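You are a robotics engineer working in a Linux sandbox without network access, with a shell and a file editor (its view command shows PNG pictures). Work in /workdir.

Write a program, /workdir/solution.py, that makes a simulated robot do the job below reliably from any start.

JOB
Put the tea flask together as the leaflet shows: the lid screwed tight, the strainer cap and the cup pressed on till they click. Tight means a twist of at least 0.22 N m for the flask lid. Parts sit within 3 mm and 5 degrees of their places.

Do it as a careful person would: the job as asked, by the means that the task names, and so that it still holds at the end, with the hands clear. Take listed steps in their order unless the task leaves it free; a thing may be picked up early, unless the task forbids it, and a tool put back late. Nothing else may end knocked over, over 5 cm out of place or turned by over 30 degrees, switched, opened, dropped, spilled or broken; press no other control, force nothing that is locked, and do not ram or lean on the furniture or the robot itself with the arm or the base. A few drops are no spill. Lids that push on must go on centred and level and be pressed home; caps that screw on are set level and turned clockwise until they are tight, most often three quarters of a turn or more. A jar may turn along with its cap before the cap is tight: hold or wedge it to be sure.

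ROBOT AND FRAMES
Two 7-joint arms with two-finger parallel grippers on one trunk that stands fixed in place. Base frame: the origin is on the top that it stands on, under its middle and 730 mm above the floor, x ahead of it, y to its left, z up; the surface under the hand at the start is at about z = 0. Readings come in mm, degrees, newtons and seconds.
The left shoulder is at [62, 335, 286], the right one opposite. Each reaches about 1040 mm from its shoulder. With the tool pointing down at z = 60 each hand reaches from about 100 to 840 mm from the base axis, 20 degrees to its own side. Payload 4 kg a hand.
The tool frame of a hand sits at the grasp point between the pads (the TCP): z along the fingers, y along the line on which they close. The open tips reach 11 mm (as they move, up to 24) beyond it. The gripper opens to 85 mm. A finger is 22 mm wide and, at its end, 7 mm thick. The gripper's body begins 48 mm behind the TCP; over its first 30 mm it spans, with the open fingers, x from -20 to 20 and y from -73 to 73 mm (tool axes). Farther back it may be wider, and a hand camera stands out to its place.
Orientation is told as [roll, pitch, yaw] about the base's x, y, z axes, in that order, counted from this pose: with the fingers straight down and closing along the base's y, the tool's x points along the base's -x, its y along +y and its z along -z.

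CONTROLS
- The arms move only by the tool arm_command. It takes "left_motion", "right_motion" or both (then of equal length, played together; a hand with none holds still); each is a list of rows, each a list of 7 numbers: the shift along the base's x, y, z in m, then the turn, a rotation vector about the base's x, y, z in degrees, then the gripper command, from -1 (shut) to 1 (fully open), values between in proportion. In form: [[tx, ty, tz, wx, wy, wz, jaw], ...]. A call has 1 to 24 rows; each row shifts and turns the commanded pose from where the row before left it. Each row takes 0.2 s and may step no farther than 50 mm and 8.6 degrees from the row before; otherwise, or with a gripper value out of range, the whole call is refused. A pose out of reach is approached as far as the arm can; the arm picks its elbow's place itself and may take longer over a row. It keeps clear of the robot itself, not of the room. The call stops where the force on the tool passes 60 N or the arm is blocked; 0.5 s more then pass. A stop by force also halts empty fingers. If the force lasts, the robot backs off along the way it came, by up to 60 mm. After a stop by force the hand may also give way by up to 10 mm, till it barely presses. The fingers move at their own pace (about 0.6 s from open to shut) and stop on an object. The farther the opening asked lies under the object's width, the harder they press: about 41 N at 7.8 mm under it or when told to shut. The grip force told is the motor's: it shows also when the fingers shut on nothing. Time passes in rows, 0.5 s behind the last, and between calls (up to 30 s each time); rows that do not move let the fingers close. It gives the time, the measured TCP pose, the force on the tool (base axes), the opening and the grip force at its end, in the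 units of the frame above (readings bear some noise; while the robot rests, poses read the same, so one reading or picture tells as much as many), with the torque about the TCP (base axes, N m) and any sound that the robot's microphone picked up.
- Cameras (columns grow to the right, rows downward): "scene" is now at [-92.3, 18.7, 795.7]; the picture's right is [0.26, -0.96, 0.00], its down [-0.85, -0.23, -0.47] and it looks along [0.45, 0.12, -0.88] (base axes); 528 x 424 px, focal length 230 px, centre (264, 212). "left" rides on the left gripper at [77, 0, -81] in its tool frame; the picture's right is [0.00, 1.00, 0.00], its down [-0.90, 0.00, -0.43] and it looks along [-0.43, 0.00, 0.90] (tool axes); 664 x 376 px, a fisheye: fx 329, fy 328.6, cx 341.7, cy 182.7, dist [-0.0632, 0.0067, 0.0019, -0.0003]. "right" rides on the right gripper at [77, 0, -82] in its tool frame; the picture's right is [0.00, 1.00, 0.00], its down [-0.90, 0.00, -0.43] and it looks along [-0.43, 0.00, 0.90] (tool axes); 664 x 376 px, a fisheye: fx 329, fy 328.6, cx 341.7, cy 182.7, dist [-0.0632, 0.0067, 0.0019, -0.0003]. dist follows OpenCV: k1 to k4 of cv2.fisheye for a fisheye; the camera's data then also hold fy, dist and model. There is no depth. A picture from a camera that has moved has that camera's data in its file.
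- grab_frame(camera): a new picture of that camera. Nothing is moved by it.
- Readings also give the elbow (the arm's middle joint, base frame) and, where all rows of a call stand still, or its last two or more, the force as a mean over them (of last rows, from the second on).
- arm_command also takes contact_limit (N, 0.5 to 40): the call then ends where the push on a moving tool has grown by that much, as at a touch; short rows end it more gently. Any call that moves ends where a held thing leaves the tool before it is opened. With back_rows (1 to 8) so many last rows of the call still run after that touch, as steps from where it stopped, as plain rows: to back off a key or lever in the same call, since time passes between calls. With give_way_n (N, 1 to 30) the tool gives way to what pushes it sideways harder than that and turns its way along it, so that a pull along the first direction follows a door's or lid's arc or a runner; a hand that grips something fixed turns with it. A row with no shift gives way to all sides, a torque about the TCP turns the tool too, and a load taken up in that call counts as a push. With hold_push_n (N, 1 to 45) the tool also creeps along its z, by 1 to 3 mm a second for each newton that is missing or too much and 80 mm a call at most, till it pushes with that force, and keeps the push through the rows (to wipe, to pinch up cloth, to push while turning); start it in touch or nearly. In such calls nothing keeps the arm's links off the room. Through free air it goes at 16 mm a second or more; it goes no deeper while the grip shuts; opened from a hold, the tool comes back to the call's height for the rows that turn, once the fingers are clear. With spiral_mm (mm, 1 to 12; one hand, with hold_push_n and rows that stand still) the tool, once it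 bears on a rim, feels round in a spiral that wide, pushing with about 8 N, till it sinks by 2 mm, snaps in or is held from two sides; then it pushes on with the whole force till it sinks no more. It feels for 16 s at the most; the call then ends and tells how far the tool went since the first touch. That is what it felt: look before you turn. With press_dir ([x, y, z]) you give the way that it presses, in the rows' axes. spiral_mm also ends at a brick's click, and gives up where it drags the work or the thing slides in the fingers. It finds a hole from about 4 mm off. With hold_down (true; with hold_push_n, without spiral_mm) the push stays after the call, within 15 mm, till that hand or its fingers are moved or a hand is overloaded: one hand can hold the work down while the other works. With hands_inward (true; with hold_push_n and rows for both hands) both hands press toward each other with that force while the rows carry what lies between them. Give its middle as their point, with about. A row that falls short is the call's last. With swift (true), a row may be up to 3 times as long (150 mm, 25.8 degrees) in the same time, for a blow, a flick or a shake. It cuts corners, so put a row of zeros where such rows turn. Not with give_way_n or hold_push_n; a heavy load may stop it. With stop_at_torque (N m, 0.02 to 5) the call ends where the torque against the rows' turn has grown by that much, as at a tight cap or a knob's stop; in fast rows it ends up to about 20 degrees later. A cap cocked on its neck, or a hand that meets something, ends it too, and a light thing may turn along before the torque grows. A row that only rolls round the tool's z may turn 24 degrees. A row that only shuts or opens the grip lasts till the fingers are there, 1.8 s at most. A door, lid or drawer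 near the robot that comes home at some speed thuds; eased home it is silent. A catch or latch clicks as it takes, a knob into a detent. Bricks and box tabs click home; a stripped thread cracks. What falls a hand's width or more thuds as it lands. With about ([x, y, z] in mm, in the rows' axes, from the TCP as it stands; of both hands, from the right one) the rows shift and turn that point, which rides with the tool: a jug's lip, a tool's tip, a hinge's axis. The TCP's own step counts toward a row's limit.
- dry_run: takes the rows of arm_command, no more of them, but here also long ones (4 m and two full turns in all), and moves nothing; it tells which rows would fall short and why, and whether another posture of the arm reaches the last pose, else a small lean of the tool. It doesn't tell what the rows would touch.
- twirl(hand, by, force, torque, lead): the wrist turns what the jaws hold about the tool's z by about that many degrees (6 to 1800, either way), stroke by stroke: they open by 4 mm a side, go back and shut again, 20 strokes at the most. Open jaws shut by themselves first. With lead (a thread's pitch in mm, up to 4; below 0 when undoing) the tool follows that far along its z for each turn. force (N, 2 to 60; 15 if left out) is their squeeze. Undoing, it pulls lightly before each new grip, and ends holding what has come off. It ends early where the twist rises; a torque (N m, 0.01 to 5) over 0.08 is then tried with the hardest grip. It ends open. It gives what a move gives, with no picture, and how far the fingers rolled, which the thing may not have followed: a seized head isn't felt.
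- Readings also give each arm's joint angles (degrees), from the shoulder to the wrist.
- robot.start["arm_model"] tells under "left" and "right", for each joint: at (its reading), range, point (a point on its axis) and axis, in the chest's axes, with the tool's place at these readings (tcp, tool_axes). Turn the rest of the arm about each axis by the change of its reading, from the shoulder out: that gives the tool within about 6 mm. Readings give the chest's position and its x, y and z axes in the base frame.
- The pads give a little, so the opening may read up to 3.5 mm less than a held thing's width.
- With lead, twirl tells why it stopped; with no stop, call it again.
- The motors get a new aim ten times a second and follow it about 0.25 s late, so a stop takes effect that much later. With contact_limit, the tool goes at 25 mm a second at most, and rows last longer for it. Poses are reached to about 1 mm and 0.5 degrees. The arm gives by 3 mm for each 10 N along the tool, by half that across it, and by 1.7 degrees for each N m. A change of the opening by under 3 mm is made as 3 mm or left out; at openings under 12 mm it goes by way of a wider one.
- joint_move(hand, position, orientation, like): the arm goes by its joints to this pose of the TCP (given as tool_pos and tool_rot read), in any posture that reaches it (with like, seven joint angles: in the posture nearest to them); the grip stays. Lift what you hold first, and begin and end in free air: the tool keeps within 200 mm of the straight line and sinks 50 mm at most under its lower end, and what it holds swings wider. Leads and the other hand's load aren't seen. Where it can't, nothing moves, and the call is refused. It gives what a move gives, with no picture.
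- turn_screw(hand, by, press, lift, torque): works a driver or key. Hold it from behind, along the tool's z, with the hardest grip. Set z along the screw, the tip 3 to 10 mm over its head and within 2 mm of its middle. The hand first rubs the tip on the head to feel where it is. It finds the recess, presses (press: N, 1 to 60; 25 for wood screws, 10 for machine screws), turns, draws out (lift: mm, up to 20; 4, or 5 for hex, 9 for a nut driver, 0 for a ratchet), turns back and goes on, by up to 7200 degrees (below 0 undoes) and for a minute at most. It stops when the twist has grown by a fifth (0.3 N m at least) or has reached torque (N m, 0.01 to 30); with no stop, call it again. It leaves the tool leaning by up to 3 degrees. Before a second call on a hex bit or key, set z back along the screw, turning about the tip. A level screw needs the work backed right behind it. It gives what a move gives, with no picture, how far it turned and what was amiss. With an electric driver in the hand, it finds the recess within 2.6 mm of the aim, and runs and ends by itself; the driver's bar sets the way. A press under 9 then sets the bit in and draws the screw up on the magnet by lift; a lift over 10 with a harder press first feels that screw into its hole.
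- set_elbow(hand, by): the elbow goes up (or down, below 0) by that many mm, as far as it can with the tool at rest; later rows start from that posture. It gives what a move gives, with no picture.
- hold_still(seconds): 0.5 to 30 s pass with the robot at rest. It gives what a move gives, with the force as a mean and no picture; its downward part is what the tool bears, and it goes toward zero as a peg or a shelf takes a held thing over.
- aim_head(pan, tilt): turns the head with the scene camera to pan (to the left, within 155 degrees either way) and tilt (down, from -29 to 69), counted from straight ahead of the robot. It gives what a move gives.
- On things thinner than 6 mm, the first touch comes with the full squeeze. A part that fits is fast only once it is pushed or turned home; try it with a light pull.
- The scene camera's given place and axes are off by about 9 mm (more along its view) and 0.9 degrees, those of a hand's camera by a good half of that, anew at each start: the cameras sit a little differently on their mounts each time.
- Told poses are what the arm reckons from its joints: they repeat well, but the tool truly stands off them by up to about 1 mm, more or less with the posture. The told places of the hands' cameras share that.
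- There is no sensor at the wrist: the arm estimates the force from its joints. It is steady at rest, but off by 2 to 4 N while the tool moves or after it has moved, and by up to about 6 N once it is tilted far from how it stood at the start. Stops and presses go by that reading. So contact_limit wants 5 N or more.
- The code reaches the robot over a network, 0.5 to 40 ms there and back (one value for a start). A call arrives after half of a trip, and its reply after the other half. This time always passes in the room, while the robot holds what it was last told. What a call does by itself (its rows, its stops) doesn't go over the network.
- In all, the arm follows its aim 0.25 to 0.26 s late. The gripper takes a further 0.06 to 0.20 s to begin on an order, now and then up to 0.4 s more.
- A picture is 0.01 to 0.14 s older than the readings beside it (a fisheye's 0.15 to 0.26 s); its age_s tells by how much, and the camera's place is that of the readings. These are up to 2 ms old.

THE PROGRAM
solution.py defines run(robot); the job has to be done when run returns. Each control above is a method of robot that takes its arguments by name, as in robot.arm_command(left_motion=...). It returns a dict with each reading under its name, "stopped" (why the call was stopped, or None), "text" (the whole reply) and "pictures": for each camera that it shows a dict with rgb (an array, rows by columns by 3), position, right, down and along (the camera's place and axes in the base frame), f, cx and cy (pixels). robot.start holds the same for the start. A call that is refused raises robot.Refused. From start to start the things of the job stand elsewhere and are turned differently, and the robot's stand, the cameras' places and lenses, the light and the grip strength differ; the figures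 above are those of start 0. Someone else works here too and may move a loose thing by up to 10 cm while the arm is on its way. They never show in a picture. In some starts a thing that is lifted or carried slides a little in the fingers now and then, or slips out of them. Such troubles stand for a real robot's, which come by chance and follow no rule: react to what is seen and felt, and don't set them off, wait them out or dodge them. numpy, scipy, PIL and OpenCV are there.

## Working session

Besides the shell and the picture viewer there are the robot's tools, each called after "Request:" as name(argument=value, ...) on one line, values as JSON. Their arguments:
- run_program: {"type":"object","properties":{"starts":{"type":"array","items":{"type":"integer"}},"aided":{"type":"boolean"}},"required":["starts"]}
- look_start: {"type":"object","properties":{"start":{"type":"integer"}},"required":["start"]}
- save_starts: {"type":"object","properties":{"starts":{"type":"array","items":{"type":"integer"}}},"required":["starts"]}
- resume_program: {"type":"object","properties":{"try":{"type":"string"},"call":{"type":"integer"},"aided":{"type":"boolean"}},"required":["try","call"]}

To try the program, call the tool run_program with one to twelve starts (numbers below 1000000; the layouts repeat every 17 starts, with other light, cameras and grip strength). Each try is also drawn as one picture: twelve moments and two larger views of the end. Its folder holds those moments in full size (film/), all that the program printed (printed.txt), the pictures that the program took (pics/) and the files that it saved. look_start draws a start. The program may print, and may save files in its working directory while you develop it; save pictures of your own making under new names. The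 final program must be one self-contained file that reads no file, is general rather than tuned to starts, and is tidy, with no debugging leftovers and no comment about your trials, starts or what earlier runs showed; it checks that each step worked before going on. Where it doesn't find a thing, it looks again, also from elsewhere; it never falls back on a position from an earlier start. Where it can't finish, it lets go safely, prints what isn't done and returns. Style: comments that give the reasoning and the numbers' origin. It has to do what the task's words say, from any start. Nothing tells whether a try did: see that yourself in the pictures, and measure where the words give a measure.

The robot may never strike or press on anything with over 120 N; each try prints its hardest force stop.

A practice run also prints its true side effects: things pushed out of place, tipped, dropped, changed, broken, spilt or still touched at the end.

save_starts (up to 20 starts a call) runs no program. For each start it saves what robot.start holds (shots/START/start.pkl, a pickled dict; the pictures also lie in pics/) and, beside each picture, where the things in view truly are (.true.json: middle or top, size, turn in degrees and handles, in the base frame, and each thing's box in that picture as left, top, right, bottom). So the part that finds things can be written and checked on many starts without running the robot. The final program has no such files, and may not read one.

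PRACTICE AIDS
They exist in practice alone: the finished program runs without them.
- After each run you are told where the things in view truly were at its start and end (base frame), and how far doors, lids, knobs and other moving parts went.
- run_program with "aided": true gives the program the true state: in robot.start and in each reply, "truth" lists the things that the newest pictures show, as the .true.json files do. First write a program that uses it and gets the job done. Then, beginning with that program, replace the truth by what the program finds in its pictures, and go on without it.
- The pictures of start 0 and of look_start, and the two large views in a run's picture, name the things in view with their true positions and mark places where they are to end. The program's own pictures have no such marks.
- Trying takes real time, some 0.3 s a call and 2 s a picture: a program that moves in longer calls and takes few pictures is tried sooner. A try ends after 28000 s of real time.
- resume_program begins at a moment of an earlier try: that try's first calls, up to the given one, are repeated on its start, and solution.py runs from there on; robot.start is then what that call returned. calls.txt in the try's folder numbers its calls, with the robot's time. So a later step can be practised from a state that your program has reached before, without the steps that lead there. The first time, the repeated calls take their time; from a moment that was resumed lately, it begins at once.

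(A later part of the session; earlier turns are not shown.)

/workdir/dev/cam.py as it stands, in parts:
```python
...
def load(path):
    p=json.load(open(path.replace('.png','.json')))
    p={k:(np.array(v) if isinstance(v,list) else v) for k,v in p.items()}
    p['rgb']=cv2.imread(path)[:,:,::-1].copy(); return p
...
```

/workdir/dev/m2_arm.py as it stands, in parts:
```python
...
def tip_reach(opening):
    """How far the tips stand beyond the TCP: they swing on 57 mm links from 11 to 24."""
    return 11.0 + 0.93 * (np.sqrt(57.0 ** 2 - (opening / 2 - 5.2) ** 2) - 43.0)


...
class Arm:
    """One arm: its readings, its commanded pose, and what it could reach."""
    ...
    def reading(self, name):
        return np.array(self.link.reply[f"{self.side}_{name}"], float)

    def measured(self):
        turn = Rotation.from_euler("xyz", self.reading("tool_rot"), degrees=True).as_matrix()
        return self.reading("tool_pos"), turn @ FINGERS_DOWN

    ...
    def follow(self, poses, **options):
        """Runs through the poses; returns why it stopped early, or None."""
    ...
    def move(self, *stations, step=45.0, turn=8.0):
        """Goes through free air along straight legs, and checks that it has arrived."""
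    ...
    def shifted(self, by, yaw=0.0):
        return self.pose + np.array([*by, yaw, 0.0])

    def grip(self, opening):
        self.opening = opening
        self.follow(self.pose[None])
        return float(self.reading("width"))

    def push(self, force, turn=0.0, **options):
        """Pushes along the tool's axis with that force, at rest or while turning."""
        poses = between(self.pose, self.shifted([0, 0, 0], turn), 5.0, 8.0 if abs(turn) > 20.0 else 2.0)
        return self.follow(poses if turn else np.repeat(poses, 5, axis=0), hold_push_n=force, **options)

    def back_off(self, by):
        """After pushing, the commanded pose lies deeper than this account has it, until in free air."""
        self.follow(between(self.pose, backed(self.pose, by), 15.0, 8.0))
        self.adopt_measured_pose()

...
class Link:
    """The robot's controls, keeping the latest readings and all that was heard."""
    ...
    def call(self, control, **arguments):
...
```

Request:
run_program(starts=[18,20,27,29,30,33], aided=true)

```text
start 18: the program ran to its end; ended at 409 s after 307 calls; force stops 0; side effects: none; picture: runs/022_start18/film.png
truly, at the start (base frame, mm): tea flask middle [241.0, -188.0, 74.0], turned -99.0 degrees; seal ring middle [91.0, -91.0, 5.0], turned -174.0 degrees; tea strainer middle [611.0, -223.0, 33.0], turned 89.0 degrees; strainer cap middle [336.0, 16.0, 11.0], turned 153.0 degrees; flask lid middle [466.0, -56.0, 27.0], turned 173.0 degrees; flask cup middle [562.0, -55.0, 20.0], turned 123.0 degrees; flask leaflet middle [329.0, 175.0, 133.0], turned 1.0 degrees; tall guest glass middle [733.0, 42.0, 50.0], turned -171.0 degrees; dimpled guest glass middle [738.0, -40.0, 28.0], turned 127.0 degrees
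truly, at the end (base frame, mm): tea flask middle [239.0, -188.0, 74.0], turned -57.0 degrees; seal ring middle [239.0, -187.0, 125.0], turned -86.0 degrees; tea strainer middle [239.0, -188.0, 126.0], turned 156.0 degrees; strainer cap middle [239.0, -188.0, 164.0], turned -174.0 degrees; flask lid middle [239.0, -188.0, 156.0], turned -141.0 degrees; flask cup middle [239.0, -188.0, 167.0], turned 137.0 degrees; flask leaflet middle [329.0, 175.0, 133.0], turned 1.0 degrees; cracked propeller middle [-65.0, -170.0, 16.0], turned 20.0 degrees
seal ring t 39.3
  SLID ['check_load', 'sight_flask'] seal ring [ 0.6 -0.7 -3. ] tilt 0 [242.0, -188.0, 248.0] w 52.7 t 75.7
  down 0 True 121.0 []
strainer t 86.5
  SLID ['check_load', 'sight_flask'] strainer [-0.9  0.1 -2.3] tilt 0 [241.0, -188.0, 226.0] w 40.3 t 125.5
  down 0 True 104.8 []
strainer cap t 133.5
  SLID ['check_load', 'sight_flask'] strainer cap [ 0.7 -0.   4.2] tilt 1 [241.0, -187.0, 232.0] w 15.2 t 162.9
  down 0 True 154.7 []
  push 12 [-0.8 -3.3 11. ] [ 0.5  0.2 -0.3] []
  push 18 [-0.9 -3.8 16.9] [ 0.8  0.1 -1.5] ['heard: snap']
  touch top 175.80105036089464
lid t 182.0
  down 0 True 137.9 []
  stroke 0 50.8 None [ 240.3 -187.9  161.2] [ 3.  -3.3  8.6] [ 0.12  0.11  0.12  0.1   0.04 -0.03] 0.08 ([240.0, -188.0, 74.0], 0, -100.0, [136.0, 189.0]) total 173.0 []
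  stroke 1 50.5 None [ 240.4 -187.2  158.8] [-1.1 -2.2 11.7] [0.13 0.21 0.1  0.18 0.06 0.1 ] 0.13 ([240.0, -187.0, 74.0], 0, -101.0, [134.0, 187.0]) total 346.0 []
  stroke 2 51.1 None [ 239.6 -185.8  152.5] [-5.6 -4.1 43.3] [0.11 0.04 0.06 0.13 0.12 0.16] 0.1 ([239.0, -186.0, 74.0], 0, -102.0, [132.0, 185.0]) total 519.0 []
  stroke 3 51.1 None [ 240.3 -185.   151.6] [-5.9 -2.8 43.8] [0.1  0.12 0.1  0.07 0.13 0.07] 0.1 ([240.0, -186.0, 74.0], 0, -103.0, [130.0, 183.0]) total 691.0 []
  stroke 4 50.5 None [ 242.1 -184.   150.7] [ 0.5 -2.7 43.4] [0.71 0.65 0.59 0.45 0.49 0.54] 0.57 ([242.0, -185.0, 74.0], 0, 118.0, [130.0, 183.0]) total 724.0 []
  stroke 5 50.8 None [ 241.5 -184.7  150.8] [-0.8 -1.9 43.7] [0.48 0.46 0.58 0.5  0.58 0.55] 0.52 ([241.0, -185.0, 74.0], 0, -55.0, [130.0, 183.0]) total 725.0 []
cup t 344.3
  down 0 True 148.4 []
  push 12 [-2.3 -1.8 10.7] [ 0.3  0.4 -0.3] []
  push 18 [-2.8 -2.3 16.6] [ 0.6  0.4 -0.3] []
  push 24 [-3.7 -3.3 24.2] [ 0.9  0.7 -0.5] []
  push 30 [-4.9 -4.4 31.6] [ 1.2  1.  -1.3] ['heard: snap']
  touch top 188.80105036089464
DONE [('lask', [239.0, -188.0, 74.0], [0.0, 148.0], 0), ('ring', [239.0, -187.0, 125.0], [120.0, 130.0], 0), ('iner', [239.0, -188.0, 126.0], [93.0, 158.0], 0), (' cap', [239.0, -188.0, 164.0], [153.0, 174.0], 0), (' lid', [239.0, -188.0, 156.0], [130.0, 183.0], 0), (' cup', [239.0, -188.0, 167.0], [147.0, 187.0], 0)]
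left elbow max y 353.9

start 20: the program ran to its end; ended at 414 s after 307 calls; force stops 0; side effects: none; picture: runs/022_start20/film.png
truly, at the start (base frame, mm): tea flask middle [365.0, -121.0, 74.0], turned 173.0 degrees; seal ring middle [400.0, -44.0, 5.0], turned -170.0 degrees; tea strainer middle [281.0, -97.0, 33.0], turned 129.0 degrees; strainer cap middle [191.0, -240.0, 11.0], turned -68.0 degrees; flask lid middle [455.0, -177.0, 27.0], turned 154.0 degrees; flask cup middle [546.0, -13.0, 20.0], turned -14.0 degrees; flask leaflet middle [461.0, 182.0, 133.0], turned 0.0 degrees; tall guest glass middle [733.0, 42.0, 50.0], turned -171.0 degrees; dimpled guest glass middle [738.0, -40.0, 28.0], turned 127.0 degrees; guest cup middle [733.0, -126.0, 36.0], turned -159.0 degrees; guest cup middle [733.0, 130.0, 36.0], turned 4.0 degrees; guest cup middle [825.0, -39.0, 36.0], turned 40.0 degrees; dimpled guest glass middle [830.0, 45.0, 28.0], turned 140.0 degrees; guest cup middle [829.0, 128.0, 36.0], turned 141.0 degrees; dimpled guest glass middle [829.0, -125.0, 28.0], turned -171.0 degrees
truly, at the end (base frame, mm): tea flask middle [363.0, -118.0, 74.0], turned -146.0 degrees; seal ring middle [363.0, -118.0, 125.0], turned -135.0 degrees; tea strainer middle [364.0, -117.0, 126.0], turned -176.0 degrees; strainer cap middle [363.0, -117.0, 165.0], turned -4.0 degrees; flask lid middle [363.0, -118.0, 156.0], turned -156.0 degrees; flask cup middle [363.0, -118.0, 167.0], turned -13.0 degrees; flask leaflet middle [461.0, 182.0, 133.0], turned 0.0 degrees; guest cup middle [733.0, -126.0, 36.0], turned -159.0 degrees
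seal ring t 47.0
  down 0 True 119.8 []
strainer t 86.6
  SLID ['check_load', 'sight_flask'] strainer [ 1.9 -0.4  0.8] tilt 0 [361.0, -116.0, 222.0] w 40.8 t 115.6
  SLID ['check_load', 'set_on'] strainer [-1.8 -0.6 -1. ] tilt 0 [363.0, -122.0, 133.0] w 40.8 t 125.7
  down 0 True 100.5 []
strainer cap t 128.3
  down 0 True 154.4 []
  touch top 175.60105036089465
lid t 176.7
  down 0 True 137.8 []
  stroke 0 51.2 None [ 364.  -120.5  162.5] [ 1.3 -1.5 13.8] [ 0.11  0.06  0.    0.02 -0.03  0.03] 0.03 ([363.0, -119.0, 74.0], 1, 170.0, [136.0, 190.0]) total 171.0 []
  stroke 1 51.2 None [ 362.9 -118.   160.3] [-2.   1.3 14.4] [ 0.02 -0.03  0.03  0.09  0.14  0.07] 0.05 ([362.0, -118.0, 74.0], 0, 165.0, [134.0, 187.0]) total 339.0 []
  stroke 2 50.3 None [ 363.5 -116.9  154.1] [-3.2 -0.2 42.1] [-0.08  0.08  0.1  -0.02  0.12  0.01] 0.04 ([363.0, -117.0, 74.0], 0, 164.0, [132.0, 185.0]) total 512.0 []
  stroke 3 50.8 None [ 363.4 -116.8  151.3] [-2.5  1.8 41.4] [ 0.02  0.29  0.1   0.06  0.01 -0.06] 0.07 ([363.0, -117.0, 74.0], 0, 162.0, [130.0, 183.0]) total 687.0 []
  stroke 4 51.2 None [ 364.8 -116.7  150.2] [-0.4 -2.6 41.9] [0.38 0.53 0.6  0.48 0.36 0.5 ] 0.48 ([365.0, -117.0, 74.0], 0, 27.0, [130.0, 183.0]) total 724.0 []
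  stroke 5 51.2 None [ 363.8 -116.1  150.3] [-1.7 -1.9 42.6] [0.46 0.47 0.54 0.51 0.54 0.38] 0.48 ([363.0, -116.0, 74.0], 0, -145.0, [130.0, 183.0]) total 724.0 []
cup t 348.4
  down 0 True 148.4 []
  push 12 [-1.6  0.1 11.9] [ 0.4  0.3 -0.3] []
  push 18 [-2.7 -0.6 18.6] [ 0.5  0.5 -0.3] []
  push 24 [-3.5 -1.4 23.1] [ 0.9  1.1 -0.4] []
  push 30 [-4.6 -0.4 29.9] [ 1.3  1.1 -0.4] []
  push 36 [-5.8 -1.1 36.1] [ 1.5  1.2 -1.4] ['heard: snap']
  touch top 188.50105036089468
DONE [('lask', [363.0, -118.0, 74.0], [0.0, 148.0], 0), ('ring', [363.0, -118.0, 125.0], [120.0, 130.0], 0), ('iner', [364.0, -117.0, 126.0], [93.0, 158.0], 0), (' cap', [363.0, -117.0, 165.0], [154.0, 175.0], 0), (' lid', [363.0, -118.0, 156.0], [130.0, 183.0], 0), (' cup', [363.0, -118.0, 167.0], [147.0, 187.0], 0)]
left elbow max y 353.1

start 27: the program ran to its end; ended at 375 s after 298 calls; force stops 0; side effects: none; picture: runs/022_start27/film.png
truly, at the start (base frame, mm): tea flask middle [273.0, 377.0, 74.0], turned 9.0 degrees; seal ring middle [193.0, 596.0, 5.0], turned 143.0 degrees; tea strainer middle [227.0, 457.0, 33.0], turned 103.0 degrees; strainer cap middle [188.0, 774.0, 11.0], turned -45.0 degrees; flask lid middle [203.0, 695.0, 27.0], turned 16.0 degrees; flask cup middle [128.0, 495.0, 20.0], turned -166.0 degrees; guest cup middle [428.0, 70.0, 36.0], turned 51.0 degrees; dimpled guest glass middle [345.0, 70.0, 28.0], turned 50.0 degrees; tall guest glass middle [343.0, 167.0, 50.0], turned 99.0 degrees; guest cup middle [261.0, 75.0, 36.0], turned -50.0 degrees; guest cup middle [430.0, 167.0, 36.0], turned -86.0 degrees; dimpled guest glass middle [260.0, 162.0, 28.0], turned 37.0 degrees; dimpled guest glass middle [176.0, 71.0, 28.0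], turned 99.0 degrees; small tray middle [280.0, -115.0, 9.0], turned -90.0 degrees; guest cup middle [174.0, 167.0, 36.0], turned 111.0 degrees; guest set leaflet middle [557.0, -235.0, 160.0], turned -90.0 degrees
truly, at the end (base frame, mm): tea flask middle [273.0, 375.0, 74.0], turned 49.0 degrees; seal ring middle [273.0, 374.0, 125.0], turned 132.0 degrees; tea strainer middle [274.0, 374.0, 126.0], turned 77.0 degrees; flask lid middle [273.0, 375.0, 156.0], turned -6.0 degrees; flask cup middle [273.0, 375.0, 167.0], turned 138.0 degrees; tall guest glass middle [343.0, 167.0, 50.0], turned 99.0 degrees; dimpled guest glass middle [260.0, 162.0, 28.0], turned 37.0 degrees; guest cup middle [174.0, 167.0, 36.0], turned 111.0 degrees; guest cup middle [430.0, 167.0, 36.0], turned -86.0 degrees; flask leaflet middle [502.0, 580.0, 133.0], turned -96.0 degrees; guest cup middle [428.0, 70.0, 36.0], turned 51.0 degrees; dimpled guest glass middle [345.0, 70.0, 28.0], turned 50.0 degrees; guest cup middle [261.0, 75.0, 36.0], turned -50.0 degrees; dimpled guest glass middle [176.0, 71.0, 28.0], turned 99.0 degrees; guest set leaflet middle [557.0, -235.0, 160.0], turned -90.0 degrees; small tray middle [280.0, -115.0, 9.0], turned -90.0 degrees
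seal ring t 32.6
  down 0 True 119.9 []
strainer t 68.2
  down 0 True 99.8 []
strainer cap t 103.4
  down 0 True 154.4 []
  push 12 [-1.8 -0.1 11.4] [ 0.4  0.  -0.3] []
  push 18 [-3.7 -1.6 18.8] [ 0.8 -0.2 -1.4] ['heard: snap']
  touch top 175.60105036089465
lid t 148.8
  down 0 True 138.1 []
  stroke 0 50.8 None [273.5 375.9 161.7] [-1.8  3.1 11.6] [ 0.01 -0.36 -0.31 -0.33 -0.33 -0.33] -0.28 ([274.0, 375.0, 74.0], 1, 5.0, [136.0, 190.0]) total 170.0 []
  stroke 1 51.3 None [274.3 376.2 159.6] [-0.7  3.9 11.6] [-0.15 -0.17 -0.04 -0.24 -0.21 -0.18] -0.16 ([275.0, 376.0, 74.0], 0, 3.0, [134.0, 188.0]) total 341.0 []
  stroke 2 50.8 None [275.1 375.  153.8] [-4.6  2.3 39.9] [-0.13 -0.22 -0.38 -0.2  -0.21 -0.29] -0.24 ([275.0, 375.0, 74.0], 0, 2.0, [132.0, 185.0]) total 511.0 []
  stroke 3 50.8 None [276.  374.6 151.9] [-4.3  1.1 42.4] [-0.3  -0.16 -0.19 -0.2  -0.16 -0.19] -0.2 ([276.0, 375.0, 74.0], 0, 1.0, [130.0, 183.0]) total 687.0 []
  stroke 4 50.8 None [277.6 372.3 150.8] [-0.1 -2.4 45.2] [0.21 0.25 0.27 0.15 0.47 0.35] 0.28 ([278.0, 372.0, 74.0], 0, -137.0, [130.0, 183.0]) total 725.0 []
  stroke 5 51.3 None [276.8 373.2 150.1] [-2.7 -2.4 43.3] [0.17 0.22 0.22 0.31 0.32 0.28] 0.25 ([277.0, 373.0, 74.0], 0, 50.0, [130.0, 183.0]) total 726.0 []
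cup t 312.9
  down 0 True 148.1 []
  push 12 [-3.7  1.2 11.5] [ 0.8 -0.1 -0.3] []
  push 18 [-3.9  0.2 17.9] [ 1.2  0.1 -0.4] []
  push 24 [-5.3  0.4 24. ] [ 1.7  0.3 -0.4] []
  push 30 [-6.3  0.4 29.6] [ 2.1  0.4 -0.4] []
  push 36 [-7.9  0.3 35.6] [ 2.2  0.2 -1.5] ['heard: snap']
  touch top 188.60105036089465
DONE [('lask', [273.0, 375.0, 74.0], [0.0, 148.0], 0), ('ring', [273.0, 374.0, 125.0], [120.0, 130.0], 0), ('iner', [274.0, 374.0, 126.0], [93.0, 158.0], 0), (' cap', [273.0, 377.0, 164.0], [153.0, 174.0], 0), (' lid', [273.0, 375.0, 156.0], [130.0, 183.0], 0), (' cup', [273.0, 375.0, 167.0], [147.0, 187.0], 0)]
left elbow max y 590.1

start 29: the program ran to its end; ended at 379 s after 298 calls; force stops 0; side effects: none; picture: runs/022_start29/film.png
truly, at the start (base frame, mm): tea flask middle [618.0, -264.0, 74.0], turned 167.0 degrees; seal ring middle [356.0, -267.0, 5.0], turned -51.0 degrees; tea strainer middle [183.0, -261.0, 33.0], turned -131.0 degrees; strainer cap middle [479.0, -50.0, 11.0], turned -15.0 degrees; flask lid middle [520.0, -206.0, 27.0], turned 15.0 degrees; flask cup middle [369.0, -107.0, 20.0], turned -157.0 degrees; flask leaflet middle [413.0, 177.0, 133.0], turned -2.0 degrees; tall guest glass middle [733.0, 42.0, 50.0], turned -171.0 degrees; guest cup middle [733.0, -126.0, 36.0], turned -159.0 degrees; dimpled guest glass middle [738.0, -40.0, 28.0], turned 127.0 degrees; guest cup middle [733.0, 130.0, 36.0], turned 4.0 degrees; guest cup middle [825.0, -39.0, 36.0], turned 40.0 degrees; dimpled guest glass middle [829.0, -125.0, 28.0], turned -171.0 degrees; dimpled guest glass middle [830.0, 45.0, 28.0], turned 140.0 degrees; guest cup middle [829.0, 128.0, 36.0], turned 141.0 degrees
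truly, at the end (base frame, mm): tea flask middle [621.0, -261.0, 74.0], turned -151.0 degrees; seal ring middle [622.0, -262.0, 125.0], turned -21.0 degrees; tea strainer middle [621.0, -262.0, 126.0], turned -160.0 degrees; strainer cap middle [621.0, -262.0, 164.0], turned 0.0 degrees; flask lid middle [621.0, -261.0, 156.0], turned 34.0 degrees; flask cup middle [621.0, -261.0, 167.0], turned 175.0 degrees; guest cup middle [733.0, -126.0, 36.0], turned -159.0 degrees; flask leaflet middle [413.0, 177.0, 133.0], turned -2.0 degrees; dimpled guest glass middle [829.0, -125.0, 28.0], turned -171.0 degrees; dimpled guest glass middle [738.0, -40.0, 28.0], turned 127.0 degrees; guest cup middle [825.0, -39.0, 36.0], turned 40.0 degrees; tall guest glass middle [733.0, 42.0, 50.0], turned -171.0 degrees
seal ring t 34.5
  down 0 True 119.9 []
strainer t 69.7
  down 0 True 99.3 []
strainer cap t 108.9
  down 0 True 154.3 []
  push 12 [-2.6 -0.1 12.7] [ 0.5 -0.1 -0.3] []
  push 18 [-3.9  0.1 18. ] [ 1.1 -0.2 -1.1] ['heard: snap']
  touch top 175.50105036089468
lid t 155.6
  down 0 True 138.2 []
  stroke 0 50.5 None [ 618.7 -264.2  162.2] [-4.3 -1.7 13.1] [-0.02 -0.06  0.07  0.1  -0.04 -0.04] 0.0 ([618.0, -263.0, 74.0], 0, 166.0, [136.0, 189.0]) total 172.0 []
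  stroke 1 51.3 None [ 619.2 -262.6  159.6] [-2.2  0.7 12.2] [ 0.06  0.04  0.08 -0.01  0.01  0.02] 0.03 ([619.0, -262.0, 74.0], 0, 165.0, [134.0, 187.0]) total 345.0 []
  stroke 2 51.3 None [ 620.8 -262.1  153.2] [-7.1 -1.4 39.8] [ 0.    0.05 -0.11  0.02 -0.16 -0.02] -0.04 ([621.0, -262.0, 74.0], 0, 164.0, [132.0, 185.0]) total 518.0 []
  stroke 3 50.5 None [ 621.1 -261.7  151.6] [-6.7  0.1 41.3] [ 0.04  0.15  0.05 -0.03 -0.11 -0.1 ] -0.0 ([621.0, -262.0, 74.0], 0, 164.0, [130.0, 183.0]) total 689.0 []
  stroke 4 50.8 None [ 624.5 -264.1  152.4] [-1.7 -4.6 43.7] [0.32 0.42 0.55 0.42 0.54 0.52] 0.46 ([625.0, -265.0, 74.0], 0, 22.0, [130.0, 183.0]) total 724.0 []
  stroke 5 51.3 None [ 623.4 -262.1  151. ] [-3.1 -1.8 39.8] [0.46 0.4  0.37 0.43 0.51 0.51] 0.45 ([623.0, -261.0, 74.0], 0, -150.0, [130.0, 183.0]) total 725.0 []
cup t 316.1
  down 0 True 148.5 []
  push 12 [-3.3  0.5 10.8] [-0.1 -0.1 -0.2] []
  push 18 [-4.8  0.2 18. ] [ 0.3 -0.2 -0.3] []
  push 24 [-6.6 -0.1 23.8] [ 0.7 -0.2 -0.2] []
  push 30 [-7.3 -0.9 29.9] [ 1.1 -0.2 -1.1] ['heard: snap']
  touch top 188.30105036089464
DONE [('lask', [621.0, -261.0, 74.0], [0.0, 148.0], 0), ('ring', [622.0, -262.0, 125.0], [120.0, 130.0], 0), ('iner', [621.0, -262.0, 126.0], [93.0, 158.0], 0), (' cap', [621.0, -262.0, 164.0], [153.0, 174.0], 0), (' lid', [621.0, -261.0, 156.0], [130.0, 183.0], 0), (' cup', [621.0, -261.0, 167.0], [147.0, 187.0], 0)]
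left elbow max y 354.1

start 30: the program ran to its end; ended at 411 s after 310 calls; force stops 0; side effects: none; picture: runs/022_start30/film.png
truly, at the start (base frame, mm): tea flask middle [198.0, 6.0, 74.0], turned -10.0 degrees; seal ring middle [248.0, 122.0, 5.0], turned -59.0 degrees; tea strainer middle [189.0, 215.0, 33.0], turned -104.0 degrees; strainer cap middle [218.0, 305.0, 11.0], turned 129.0 degrees; flask lid middle [293.0, 215.0, 27.0], turned -79.0 degrees; flask cup middle [87.0, 143.0, 20.0], turned 61.0 degrees; flask leaflet middle [492.0, 216.0, 133.0], turned -74.0 degrees; tall guest glass middle [342.0, -233.0, 50.0], turned 99.0 degrees; guest cup middle [430.0, -233.0, 36.0], turned -86.0 degrees; dimpled guest glass middle [260.0, -238.0, 28.0], turned 37.0 degrees; guest cup middle [174.0, -233.0, 36.0], turned 111.0 degrees; ventilator leaflet middle [429.0, 800.0, 133.0], turned -90.0 degrees
truly, at the end (base frame, mm): tea flask middle [197.0, 8.0, 74.0], turned 29.0 degrees; seal ring middle [197.0, 9.0, 125.0], turned -18.0 degrees; flask lid middle [197.0, 8.0, 156.0], turned -87.0 degrees; flask cup middle [197.0, 8.0, 167.0], turned 42.0 degrees; guest cup middle [174.0, -233.0, 36.0], turned 111.0 degrees; dimpled guest glass middle [260.0, -238.0, 28.0], turned 37.0 degrees; flask leaflet middle [492.0, 216.0, 133.0], turned -74.0 degrees; tall guest glass middle [342.0, -233.0, 50.0], turned 99.0 degrees; guest cup middle [430.0, -233.0, 36.0], turned -86.0 degrees; guest cup middle [261.0, -325.0, 36.0], turned -50.0 degrees; dimpled guest glass middle [175.0, -329.0, 28.0], turned 99.0 degrees
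seal ring t 43.4
  down 0 True 119.9 []
strainer t 80.6
  down 0 True 101.8 []
strainer cap t 123.7
  down 0 True 154.3 []
  push 12 [-0.2 -0.6 11.1] [0.2 0.9 0. ] []
  push 18 [-0.6 -1.9 17.3] [ 0.3  1.3 -0.1] []
  push 24 [-1.5 -3.  24.1] [ 0.3  1.8 -1.2] ['heard: snap']
  touch top 175.70105036089467
lid t 173.0
  down 0 True 138.6 []
  stroke 0 50.9 None [196.5   7.4 161.9] [ 0.1  2.2 11.3] [0.11 0.03 0.14 0.14 0.17 0.21] 0.13 ([197.0, 8.0, 74.0], 0, -10.0, [136.0, 189.0]) total 174.0 []
  stroke 1 51.1 None [195.7   8.1 161. ] [-1.1  0.7  9.6] [0.02 0.12 0.17 0.07 0.07 0.18] 0.1 ([196.0, 9.0, 74.0], 0, -11.0, [134.0, 187.0]) total 347.0 []
  stroke 2 51.1 None [197.4   7.  152.9] [-4.8  4.5 42. ] [0.15 0.21 0.14 0.17 0.18 0.08] 0.16 ([197.0, 8.0, 74.0], 0, -11.0, [132.0, 185.0]) total 521.0 []
  stroke 3 50.4 None [197.3   7.3 152.2] [-3.2  6.3 42.1] [0.16 0.04 0.09 0.08 0.08 0.06] 0.08 ([197.0, 8.0, 74.0], 0, -12.0, [130.0, 183.0]) total 693.0 []
  stroke 4 50.9 None [197.8   4.3 150.8] [-2.6  2.1 42.6] [0.57 0.54 0.61 0.46 0.58 0.58] 0.56 ([198.0, 5.0, 74.0], 0, -157.0, [130.0, 183.0]) total 725.0 []
  stroke 5 51.1 None [197.2   5.1 150.6] [-2.9  1.8 42.8] [0.63 0.49 0.64 0.52 0.53 0.47] 0.55 ([197.0, 6.0, 74.0], 0, 30.0, [130.0, 183.0]) total 726.0 []
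cup t 339.9
  down 0 True 148.1 []
  push 12 [-1.  -2.1 11.5] [ 0.3  0.5 -0.1] []
  push 18 [-0.5 -3.1 17.7] [ 0.   0.5 -0.3] []
  push 24 [-1.2 -4.1 24.5] [ 0.3  1.  -0.4] []
  push 30 [-2.2 -5.  30.5] [ 0.7  1.2 -0.4] []
  push 36 [-2.3 -7.  37.3] [ 0.8  1.5 -1.3] ['heard: snap']
  touch top 188.70105036089467
DONE [('lask', [197.0, 8.0, 74.0], [0.0, 148.0], 0), ('ring', [197.0, 9.0, 125.0], [120.0, 130.0], 0), ('iner', [198.0, 8.0, 126.0], [93.0, 158.0], 0), (' cap', [198.0, 8.0, 164.0], [153.0, 174.0], 0), (' lid', [197.0, 8.0, 156.0], [130.0, 183.0], 0), (' cup', [197.0, 8.0, 167.0], [147.0, 187.0], 0)]
left elbow max y 415.0

start 33: the program ran to its end; ended at 376 s after 298 calls; force stops 0; side effects: none; picture: runs/022_start33/film.png
truly, at the start (base frame, mm): tea flask middle [218.0, 585.0, 74.0], turned -96.0 degrees; seal ring middle [188.0, 743.0, 5.0], turned 6.0 degrees; tea strainer middle [350.0, 551.0, 33.0], turned 144.0 degrees; strainer cap middle [60.0, 514.0, 11.0], turned -91.0 degrees; flask lid middle [310.0, 364.0, 27.0], turned -42.0 degrees; flask cup middle [191.0, 460.0, 20.0], turned 170.0 degrees; guest cup middle [428.0, 70.0, 36.0], turned 51.0 degrees; dimpled guest glass middle [345.0, 70.0, 28.0], turned 50.0 degrees; guest cup middle [261.0, 75.0, 36.0], turned -50.0 degrees; tall guest glass middle [343.0, 167.0, 50.0], turned 99.0 degrees; guest cup middle [430.0, 167.0, 36.0], turned -86.0 degrees; dimpled guest glass middle [260.0, 162.0, 28.0], turned 37.0 degrees; dimpled guest glass middle [176.0, 71.0, 28.0], turned 99.0 degrees; small tray middle [280.0, -115.0, 9.0], turned -90.0 degrees; guest set leaflet middle [557.0, -235.0, 160.0], turned -90.0 degrees; guest cup middle [174.0, 167.0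, 36.0], turned 111.0 degrees
truly, at the end (base frame, mm): tea flask middle [218.0, 587.0, 74.0], turned -55.0 degrees; seal ring middle [218.0, 587.0, 125.0], turned 41.0 degrees; tea strainer middle [218.0, 587.0, 126.0], turned -155.0 degrees; flask lid middle [218.0, 587.0, 156.0], turned 38.0 degrees; flask cup middle [218.0, 587.0, 167.0], turned -137.0 degrees; flask leaflet middle [517.0, 555.0, 133.0], turned -92.0 degrees; guest cup middle [428.0, 70.0, 36.0], turned 51.0 degrees; dimpled guest glass middle [345.0, 70.0, 28.0], turned 50.0 degrees; tall guest glass middle [343.0, 167.0, 50.0], turned 99.0 degrees; guest cup middle [261.0, 75.0, 36.0], turned -50.0 degrees; guest cup middle [430.0, 167.0, 36.0], turned -86.0 degrees; dimpled guest glass middle [260.0, 162.0, 28.0], turned 37.0 degrees; guest set leaflet middle [557.0, -235.0, 160.0], turned -90.0 degrees; dimpled guest glass middle [176.0, 71.0, 28.0], turned 99.0 degrees; small tray middle [280.0, -115.0, 9.0], turned -90.0 degrees; guest cup middle [174.0, 167.0, 36.0], turned 111.0 degrees
seal ring t 32.6
  down 0 True 119.5 []
strainer t 68.8
  SLID ['check_load', 'fetch'] strainer [ 0.1  0.5 10. ] tilt 1 [350.0, 551.0, 91.0] w 40.5 t 91.5
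  down 0 True 93.0 []
strainer cap t 107.2
  down 0 True 154.2 []
  push 12 [-1.6 -1.6 12. ] [ 0.3  0.8 -0.2] []
  push 18 [-2.3 -2.7 17.5] [ 0.2  0.5 -1.4] ['heard: snap']
  touch top 175.30105036089464
lid t 151.9
  SLID ['check_load', 'sight_flask'] lid [-0.3  0.7 -3.7] tilt 0 [219.0, 585.0, 242.0] w 50.4 t 178.8
  down 0 True 138.6 []
  stroke 0 50.4 None [219.  586.2 162.4] [ 0.5 -1.2 10.6] [ 0.    0.01  0.01 -0.11 -0.14 -0.08] -0.05 ([220.0, 587.0, 74.0], 0, -107.0, [136.0, 190.0]) total 163.0 []
  stroke 1 51.2 None [218.8 585.9 160.2] [-1.1  1.2  9.5] [ 0.03 -0.03  0.02  0.05 -0.01  0.  ] 0.01 ([219.0, 586.0, 74.0], 0, -108.0, [134.0, 187.0]) total 336.0 []
  stroke 2 51.2 None [219.  586.7 152.9] [-1.7 -5.2 42.2] [ 0.09 -0.03  0.13  0.06  0.   -0.02] 0.04 ([219.0, 587.0, 74.0], 0, -109.0, [132.0, 185.0]) total 508.0 []
  stroke 3 50.4 None [218.9 586.3 151.4] [-3.7 -4.9 41. ] [0.13 0.13 0.1  0.11 0.02 0.  ] 0.08 ([219.0, 587.0, 74.0], 0, -109.0, [130.0, 183.0]) total 679.0 []
  stroke 4 50.8 None [220.4 587.2 151. ] [ 0.3 -2.7 41.3] [0.36 0.34 0.34 0.33 0.3  0.42] 0.35 ([221.0, 587.0, 74.0], 0, 119.0, [130.0, 183.0]) total 725.0 []
  stroke 5 51.2 None [219.5 587.5 151. ] [-1.1 -1.6 39.3] [0.56 0.51 0.42 0.5  0.38 0.38] 0.46 ([219.0, 588.0, 74.0], 0, -54.0, [130.0, 183.0]) total 726.0 []
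cup t 311.0
  down 0 True 148.3 []
  push 12 [-0.8 -0.7 11.8] [ 0.   0.1 -0.2] []
  push 18 [-1.3 -2.  17.8] [ 0.3  0.4 -0.3] []
  push 24 [-1.9 -3.5 25.4] [ 0.6  0.8 -0.2] []
  push 30 [-1.9 -3.3 30. ] [ 0.5  0.9 -0.3] []
  push 36 [-2.7 -5.1 35.9] [ 0.6  1.2 -1.3] ['heard: snap']
  touch top 188.10105036089465
DONE [('lask', [218.0, 587.0, 74.0], [0.0, 148.0], 0), ('ring', [218.0, 587.0, 125.0], [120.0, 130.0], 0), ('iner', [218.0, 587.0, 126.0], [93.0, 158.0], 0), (' cap', [218.0, 587.0, 164.0], [153.0, 174.0], 0), (' lid', [218.0, 587.0, 156.0], [130.0, 183.0], 0), (' cup', [218.0, 587.0, 167.0], [147.0, 187.0], 0)]
left elbow max y 584.8
```

```bash
cd /workdir && ls runs/022_start20 | head -20; grep -n -i "heard\|snap\|click" runs/022_start20/calls.txt | head; sed -n 120,150p runs/022_start20/calls.txt | cut -c1-220
```

```text
calls.txt
film
film.png
pics
printed.txt
solution.py
v000.png
v001.png
v002.png
v003.png
v004.png
v005.png
v006.png
v007.png
v008.png
v009.png
v010.png
v011.png
v012.png
v013.png
120 168.1 s grab_frame
121 169.3 s arm_command
122 170.2 s arm_command
123 170.2 s grab_frame
124 170.3 s grab_frame
125 171.1 s arm_command
126 172.2 s arm_command
127 172.9 s arm_command
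128 174.2 s arm_command
129 175.5 s arm_command
130 176.7 s arm_command
131 176.7 s grab_frame
132 180.0 s arm_command
133 181.1 s arm_command
134 182.9 s set_elbow
135 186.8 s arm_command
136 186.8 s grab_frame
137 191.0 s arm_command
138 191.0 s grab_frame
139 192.4 s set_elbow
140 196.7 s arm_command
141 196.8 s grab_frame
142 199.3 s set_elbow
143 203.8 s arm_command
144 203.9 s grab_frame
145 205.0 s arm_command
146 205.7 s arm_command
147 207.3 s arm_command
148 208.9 s arm_command
149 208.9 s grab_frame
150 210.5 s arm_command
```

```bash
cd /workdir && python3 - <<'E'
import json
v=json.load(open('runs/022_start20/views.json'))
for x in v:
    t={a['name']:a for a in x['truth']}
    if x['part'] in('strainer cap','lid') and 'strainer cap' in t:
        print(x['n'],x['tag'][:2],x['clock'],t['strainer cap'], t.get('tea strainer',{}).get('foot_top_z'))
E
```

```text
38 ['look_round', 'inspect'] 135.8 {'name': 'strainer cap', 'centre': [191.0, -240.0, 11.0], 'size': [39.0, 39.0, 21.0], 'yaw': -68.0, 'tilt': 0, 'foot_top_z': [0.0, 21.0]} [93.0, 158.0]
39 ['look_round', 'inspect'] 139.2 {'name': 'strainer cap', 'centre': [191.0, -240.0, 11.0], 'size': [39.0, 39.0, 21.0], 'yaw': -68.0, 'tilt': 0, 'foot_top_z': [0.0, 21.0]} [93.0, 158.0]
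40 ['look_round', 'inspect'] 143.2 {'name': 'strainer cap', 'centre': [191.0, -240.0, 11.0], 'size': [39.0, 39.0, 21.0], 'yaw': -68.0, 'tilt': 0, 'foot_top_z': [0.0, 21.0]} [93.0, 158.0]
41 ['fetch', 'fit'] 149.4 {'name': 'strainer cap', 'centre': [191.0, -240.0, 11.0], 'size': [39.0, 39.0, 21.0], 'yaw': -68.0, 'tilt': 0, 'foot_top_z': [0.0, 21.0]} [93.0, 158.0]
42 ['fetch', 'fit'] 154.4 {'name': 'strainer cap', 'centre': [190.0, -240.0, 11.0], 'size': [39.0, 39.0, 21.0], 'yaw': -67.0, 'tilt': 0, 'foot_top_z': [0.0, 21.0]} [93.0, 158.0]
43 ['check_load', 'fetch'] 156.0 {'name': 'strainer cap', 'centre': [190.0, -240.0, 79.0], 'size': [39.0, 39.0, 21.0], 'yaw': -67.0, 'tilt': 0, 'foot_top_z': [68.0, 89.0]} [93.0, 158.0]
44 ['check_load', 'sight_flask'] 160.4 {'name': 'strainer cap', 'centre': [364.0, -120.0, 237.0], 'size': [39.0, 39.0, 21.0], 'yaw': 44.0, 'tilt': 0, 'foot_top_z': [227.0, 248.0]} [93.0, 158.0]
45 ['check_load', 'sight_flask'] 163.4 {'name': 'strainer cap', 'centre': [365.0, -121.0, 237.0], 'size': [39.0, 39.0, 21.0], 'yaw': -46.0, 'tilt': 0, 'foot_top_z': [226.0, 248.0]} [93.0, 158.0]
46 ['check_load', 'sight_flask'] 164.4 {'name': 'strainer cap', 'centre': [338.0, -85.0, 237.0], 'size': [39.0, 39.0, 21.0], 'yaw': -46.0, 'tilt': 0, 'foot_top_z': [227.0, 248.0]} [93.0, 158.0]
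47 ['check_load', 'set_on'] 165.9 {'name': 'strainer cap', 'centre': [364.0, -121.0, 177.0], 'size': [39.0, 39.0, 21.0], 'yaw': -46.0, 'tilt': 0, 'foot_top_z': [167.0, 188.0]} [93.0, 158.0]
48 ['check_load', 'set_on'] 168.1 {'name': 'strainer cap', 'centre': [364.0, -121.0, 165.0], 'size': [39.0, 39.0, 21.0], 'yaw': -46.0, 'tilt': 0, 'foot_top_z': [154.0, 176.0]} [93.0, 158.0]
49 ['set_on', 'fit'] 170.2 {'name': 'strainer cap', 'centre': [364.0, -121.0, 165.0], 'size': [39.0, 39.0, 21.0], 'yaw': -46.0, 'tilt': 0, 'foot_top_z': [154.0, 175.0]} [93.0, 158.0]
50 ['press', 'fit'] 170.2 {'name': 'strainer cap', 'centre': [364.0, -121.0, 165.0], 'size': [39.0, 39.0, 21.0], 'yaw': -46.0, 'tilt': 0, 'foot_top_z': [154.0, 175.0]} [93.0, 158.0]
51 ['press', 'fit'] 176.7 {'name': 'strainer cap', 'centre': [364.0, -122.0, 165.0], 'size': [39.0, 39.0, 21.0], 'yaw': -46.0, 'tilt': 0, 'foot_top_z': [154.0, 175.0]} [93.0, 158.0]
52 ['look_round', 'inspect'] 186.8 {'name': 'strainer cap', 'centre': [364.0, -122.0, 165.0], 'size': [39.0, 39.0, 21.0], 'yaw': -46.0, 'tilt': 0, 'foot_top_z': [154.0, 175.0]} [93.0, 158.0]
53 ['look_round', 'inspect'] 191.0 {'name': 'strainer cap', 'centre': [364.0, -122.0, 165.0], 'size': [39.0, 39.0, 21.0], 'yaw': -46.0, 'tilt': 0, 'foot_top_z': [154.0, 175.0]} [93.0, 158.0]
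54 ['look_round', 'inspect'] 196.7 {'name': 'strainer cap', 'centre': [364.0, -122.0, 165.0], 'size': [39.0, 39.0, 21.0], 'yaw': -46.0, 'tilt': 0, 'foot_top_z': [154.0, 175.0]} [93.0, 158.0]
55 ['fetch', 'fit'] 203.8 {'name': 'strainer cap', 'centre': [364.0, -122.0, 165.0], 'size': [39.0, 39.0, 21.0], 'yaw': -46.0, 'tilt': 0, 'foot_top_z': [154.0, 175.0]} [93.0, 158.0]
56 ['fetch', 'fit'] 208.9 {'name': 'strainer cap', 'centre': [364.0, -122.0, 165.0], 'size': [39.0, 39.0, 21.0], 'yaw': -46.0, 'tilt': 0, 'foot_top_z': [154.0, 175.0]} [93.0, 158.0]
57 ['check_load', 'fetch'] 210.5 {'name': 'strainer cap', 'centre': [364.0, -122.0, 165.0], 'size': [39.0, 39.0, 21.0], 'yaw': -46.0, 'tilt': 0, 'foot_top_z': [154.0, 175.0]} [93.0, 158.0]
58 ['check_load', 'sight_flask'] 214.7 {'name': 'strainer cap', 'centre': [364.0, -122.0, 165.0], 'size': [39.0, 39.0, 21.0], 'yaw': -46.0, 'tilt': 0, 'foot_top_z': [154.0, 175.0]} [93.0, 158.0]
59 ['check_load', 'sight_flask'] 217.7 {'name': 'strainer cap', 'centre': [364.0, -122.0, 165.0], 'size': [39.0, 39.0, 21.0], 'yaw': -46.0, 'tilt': 0, 'foot_top_z': [154.0, 175.0]} [93.0, 158.0]
60 ['check_load', 'sight_flask'] 218.5 {'name': 'strainer cap', 'centre': [364.0, -122.0, 165.0], 'size': [39.0, 39.0, 21.0], 'yaw': -46.0, 'tilt': 0, 'foot_top_z': [154.0, 175.0]} [93.0, 158.0]
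61 ['check_load', 'set_on'] 219.9 {'name': 'strainer cap', 'centre': [364.0, -122.0, 165.0], 'size': [39.0, 39.0, 21.0], 'yaw': -46.0, 'tilt': 0, 'foot_top_z': [154.0, 175.0]} [93.0, 158.0]
62 ['check_load', 'set_on'] 222.8 {'name': 'strainer cap', 'centre': [364.0, -120.0, 165.0], 'size': [39.0, 39.0, 21.0], 'yaw': -45.0, 'tilt': 0, 'foot_top_z': [154.0, 175.0]} [93.0, 158.0]
63 ['set_on', 'fit'] 224.9 {'name': 'strainer cap', 'centre': [364.0, -121.0, 165.0], 'size': [39.0, 39.0, 21.0], 'yaw': -45.0, 'tilt': 0, 'foot_top_z': [154.0, 175.0]} [93.0, 158.0]
64 ['tighten', 'fit'] 228.8 {'name': 'strainer cap', 'centre': [364.0, -121.0, 165.0], 'size': [39.0, 39.0, 21.0], 'yaw': -45.0, 'tilt': 0, 'foot_top_z': [154.0, 175.0]} [93.0, 158.0]
65 ['tighten', 'fit'] 348.4 {'name': 'strainer cap', 'centre': [363.0, -117.0, 165.0], 'size': [39.0, 39.0, 21.0], 'yaw': -4.0, 'tilt': 0, 'foot_top_z': [154.0, 175.0]} [93.0, 158.0]
```

```bash
cd /workdir && sed -n 112,121p runs/022_start20/calls.txt; head -c 600 runs/022_start20/calls.txt; ls runs/022_start20 | grep -v "^v[0-9]"; ls runs/022_start20/pics | head -5
cp solution.py /tmp/solution_aided.py
cat dev/m1_head.py dev/m2_arm.py > solution.py
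cat >> solution.py <<'E'

def run(robot):
    link=Link(robot); arms=[Arm(link,s) for s in ('left','right')]
    print(robot.start['text'])
    a=min(arms,key=lambda a:a.pose[2]); print(a.side,a.pose,a.opening)
    r=link.call('hold_still',seconds=1); print(r['text'])
    a.opening=0.0
    for force in (12,18,24,30,36,41,45):
        a.push(force); print(force,a.measured()[0],link.sounds)
    a.back_off(55)
    r=link.call('grab_frame',camera=a.side); print(r['truth'])
E
```

```text
112 163.4 s arm_command
113 163.4 s grab_frame
114 164.4 s arm_command
115 164.4 s grab_frame
116 165.9 s arm_command
117 166.0 s grab_frame
118 166.7 s arm_command
119 168.1 s arm_command
120 168.1 s grab_frame
121 169.3 s arm_command
1 0.1 s grab_frame
2 0.1 s grab_frame
3 2.1 s set_elbow
4 6.9 s arm_command
5 8.4 s arm_command
6 8.4 s grab_frame
7 11.8 s arm_command
8 11.8 s grab_frame
9 15.2 s arm_command
10 15.2 s grab_frame
11 18.6 s arm_command
12 18.6 s grab_frame
13 22.0 s arm_command
14 22.0 s grab_frame
15 25.4 s arm_command
16 25.4 s grab_frame
17 28.4 s arm_command
18 29.7 s arm_command
19 29.8 s grab_frame
20 33.1 s arm_command
21 33.2 s grab_frame
22 35.3 s set_elbow
23 38.6 s arm_command
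24 38.6 s grab_frame
25 40.0 s arm_command
26 40.0 s grab_frame
27 43.5 s arm_command
28 43.6 s grab_frame
29 47.0 s arm_cocalls.txt
film
film.png
pics
printed.txt
solution.py
views.json
000_left.json
000_left.png
000_right.json
000_right.png
000_scene.json
```

Request:
resume_program(try="runs/022_start20", call=128, aided=true)

```text
start 20: the program ran to its end; ended at 188 s after 10 calls; force stops 0; side effects: none; picture: runs/023_start20/film.png
truly, at the start (base frame, mm): tea flask middle [365.0, -121.0, 74.0], turned 173.0 degrees; seal ring middle [400.0, -44.0, 5.0], turned -170.0 degrees; tea strainer middle [281.0, -97.0, 33.0], turned 129.0 degrees; strainer cap middle [191.0, -240.0, 11.0], turned -68.0 degrees; flask lid middle [455.0, -177.0, 27.0], turned 154.0 degrees; flask cup middle [546.0, -13.0, 20.0], turned -14.0 degrees; flask leaflet middle [461.0, 182.0, 133.0], turned 0.0 degrees; tall guest glass middle [733.0, 42.0, 50.0], turned -171.0 degrees; dimpled guest glass middle [738.0, -40.0, 28.0], turned 127.0 degrees; guest cup middle [733.0, -126.0, 36.0], turned -159.0 degrees; guest cup middle [733.0, 130.0, 36.0], turned 4.0 degrees; guest cup middle [825.0, -39.0, 36.0], turned 40.0 degrees; dimpled guest glass middle [830.0, 45.0, 28.0], turned 140.0 degrees; guest cup middle [829.0, 128.0, 36.0], turned 141.0 degrees; dimpled guest glass middle [829.0, -125.0, 28.0], turned -171.0 degrees
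truly, at the end (base frame, mm): tea flask middle [366.0, -122.0, 74.0], turned 173.0 degrees; seal ring middle [366.0, -122.0, 125.0], turned -177.0 degrees; tea strainer middle [365.0, -122.0, 126.0], turned 142.0 degrees; strainer cap middle [365.0, -122.0, 165.0], turned -46.0 degrees; flask lid middle [455.0, -177.0, 27.0], turned 154.0 degrees; flask cup middle [546.0, -13.0, 20.0], turned -14.0 degrees; flask leaflet middle [461.0, 182.0, 133.0], turned 0.0 degrees; guest cup middle [733.0, -126.0, 36.0], turned -159.0 degrees; dimpled guest glass middle [738.0, -40.0, 28.0], turned 127.0 degrees; tall guest glass middle [733.0, 42.0, 50.0], turned -171.0 degrees
pose now lies on the row's line, as far along as the tool got
left [ 3.629e+02 -1.211e+02  1.995e+02  1.242e+02  1.000e-01] 0.0
clock: 175.7
left_tool_pos: [363.0, -121.1, 199.5]
left_tool_rot: [-0.3, 0.1, 124.2]
left_ft_force: [0.8, 0.0, -3.6]
left_mean force: [0.59, 0.05, -3.5]
left_moment: [-0.18, 0.11, 0.03]
left_width: 0.0
left_grip_force: 29.7
left_joint angles: [64.3, 36.7, 14.6, 75.3, -9.0, 69.0, 6.5]
left_elbow: [174.8, 104.0, 622.0]
right_tool_pos: [149.0, -559.8, 419.6]
right_tool_rot: [0.0, -0.2, 111.6]
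right_ft_force: [-1.0, 0.3, 0.2]
right_mean force: [-0.9, 0.07, 0.13]
right_moment: [-0.12, -0.2, 0.04]
right_width: 56.4
right_grip_force: 0.1
right_joint angles: [5.3, -20.3, 48.6, 95.1, 15.1, 98.5, -24.7]
right_elbow: [-80.0, -350.0, 681.9]
chest position: [0.0, 0.0, 285.7]
chest axes: [[1.0, 0.0, 0.0], [0.0, 1.0, 0.0], [0.0, 0.0, 1.0]]
head pan, tilt: [-10.3, 60.1]
12 [ 364.  -122.5  199.5] []
18 [ 364.3 -123.   199.3] []
24 [ 364.3 -123.1  199.3] []
30 [ 364.6 -123.8  199.4] []
36 [ 364.7 -123.9  199.5] []
41 [ 365.3 -124.2  199.3] []
45 [ 365.4 -124.4  199.3] []
[{'name': 'tea flask', 'centre': [366.0, -122.0, 74.0], 'size': [53.0, 53.0, 148.0], 'yaw': 173.0, 'tilt': 0, 'foot_top_z': [0.0, 148.0]}, {'name': 'seal ring', 'centre': [366.0, -122.0, 125.0], 'size': [54.0, 54.0, 10.0], 'yaw': -177.0, 'tilt': 0, 'foot_top_z': [120.0, 130.0]}, {'name': 'tea strainer', 'centre': [365.0, -122.0, 126.0], 'size': [42.0, 42.0, 65.0], 'yaw': 142.0, 'tilt': 0, 'foot_top_z': [93.0, 158.0]}, {'name': 'strainer cap', 'centre': [365.0, -122.0, 165.0], 'size': [39.0, 39.0, 21.0], 'yaw': -46.0, 'tilt': 0, 'foot_top_z': [154.0, 175.0]}, {'name': 'flask lid', 'centre': [455.0, -177.0, 27.0], 'size': [51.0, 51.0, 53.0], 'yaw': 154.0, 'tilt': 0, 'foot_top_z': [0.0, 53.0]}, {'name': 'flask cup', 'centre': [546.0, -13.0, 20.0], 'size': [59.0, 59.0, 40.0], 'yaw': -14.0, 'tilt': 0, 'foot_top_z': [0.0, 40.0]}, {'name': 'flask leaflet', 'centre': [461.0, 182.0, 133.0], 'size': [420.0, 193.0, 265.0], 'yaw': 0.0, 'tilt': 0, 'foot_top_z': [0.0, 265.0]}, {'name': 'guest cup', 'centre': [733.0, -126.0, 36.0], 'size': [56.0, 56.0, 72.0], 'yaw': -159.0, 'tilt': 0, 'foot_top_z': [0.0, 72.0]}, {'name': 'dimpled guest glass', 'centre': [738.0, -40.0, 28.0], 'size': [53.0, 53.0, 56.0], 'yaw': 127.0, 'tilt':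 0, 'foot_top_z': [0.0, 56.0]}, {'name': 'tall guest glass', 'centre': [733.0, 42.0, 50.0], 'size': [47.0, 47.0, 100.0], 'yaw': -171.0, 'tilt': 0, 'foot_top_z': [0.0, 100.0]}]
```

```bash
cd /workdir && head -30 runs/023_start20/printed.txt | cut -c1-300; cat runs/023_start20/calls.txt | tail -15; ls runs/023_start20
```

```text
clock: 174.2
left_tool_pos: [362.9, -121.1, 199.5]
left_tool_rot: [-0.3, 0.1, 124.2]
left_ft_force: [0.5, 0.2, -3.1]
left_moment: [-0.2, 0.07, 0.02]
left_width: 0.0
left_grip_force: 30.1
left_joint angles: [64.3, 36.7, 14.6, 75.3, -9.0, 69.0, 6.5]
left_elbow: [174.8, 104.0, 622.0]
right_tool_pos: [149.1, -559.8, 419.6]
right_tool_rot: [0.0, -0.2, 111.6]
right_ft_force: [-0.8, 0.0, 0.0]
right_moment: [-0.1, -0.18, 0.04]
right_width: 56.4
right_grip_force: 0.0
right_joint angles: [5.3, -20.3, 48.6, 95.1, 15.1, 98.5, -24.7]
right_elbow: [-80.0, -350.0, 681.9]
left joints allow a turn about the tool's z of: [210.0, -210.0]
chest position: [0.0, 0.0, 285.7]
chest axes: [[1.0, 0.0, 0.0], [0.0, 1.0, 0.0], [0.0, 0.0, 1.0]]
head pan, tilt: [-10.3, 60.1]
heard: snap
stopped in row 3 (left hand): the force on the tool changed by as much as was asked; the commanded pose now lies on the row's line, as far along as the tool got
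left [ 3.629e+02 -1.211e+02  1.995e+02  1.242e+02  1.000e-01] 0.0
clock: 175.7
left_tool_pos: [363.0, -121.1, 199.5]
left_tool_rot: [-0.3, 0.1, 124.2]
left_ft_force: [0.8, 0.0, -3.6]
left_mean force: [0.59, 0.05, -3.5]
left_moment: [-0.18, 0.11, 0.03]
124 170.3 s grab_frame
125 171.1 s arm_command
126 172.2 s arm_command
127 172.9 s arm_command
128 174.2 s arm_command
129 175.7 s hold_still
130 177.2 s arm_command
131 178.7 s arm_command
132 180.3 s arm_command
133 181.8 s arm_command
134 183.3 s arm_command
135 184.8 s arm_command
136 186.4 s arm_command
137 187.7 s arm_command
138 187.7 s grab_frame
calls.txt
film
film.png
pics
printed.txt
solution.py
```

```bash
cd /workdir && cat dev/m1_head.py dev/m2_arm.py > solution.py
cat >> solution.py <<'E'

def run(robot):
    link=Link(robot); arms=[Arm(link,s) for s in ('left','right')]
    a=min(arms,key=lambda a:a.pose[2])
    def show():
        r=link.call('grab_frame',camera=a.side); print([(t['name'],t['centre'],t['foot_top_z']) for t in r['truth'][:4]],link.sounds)
    a.opening=0.0
    a.back_off(20); a.grip(36); show()
    p=a.pose.copy(); p[2]=154.2+9.7+tip_reach(16)
    a.move(p); print(a.grip(0)); 
    for i in range(3):
        print(a.follow(a.shifted([0,0,5])[None])); print(a.reading('ft_force')); show()
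E
```

```text
(no output)
```

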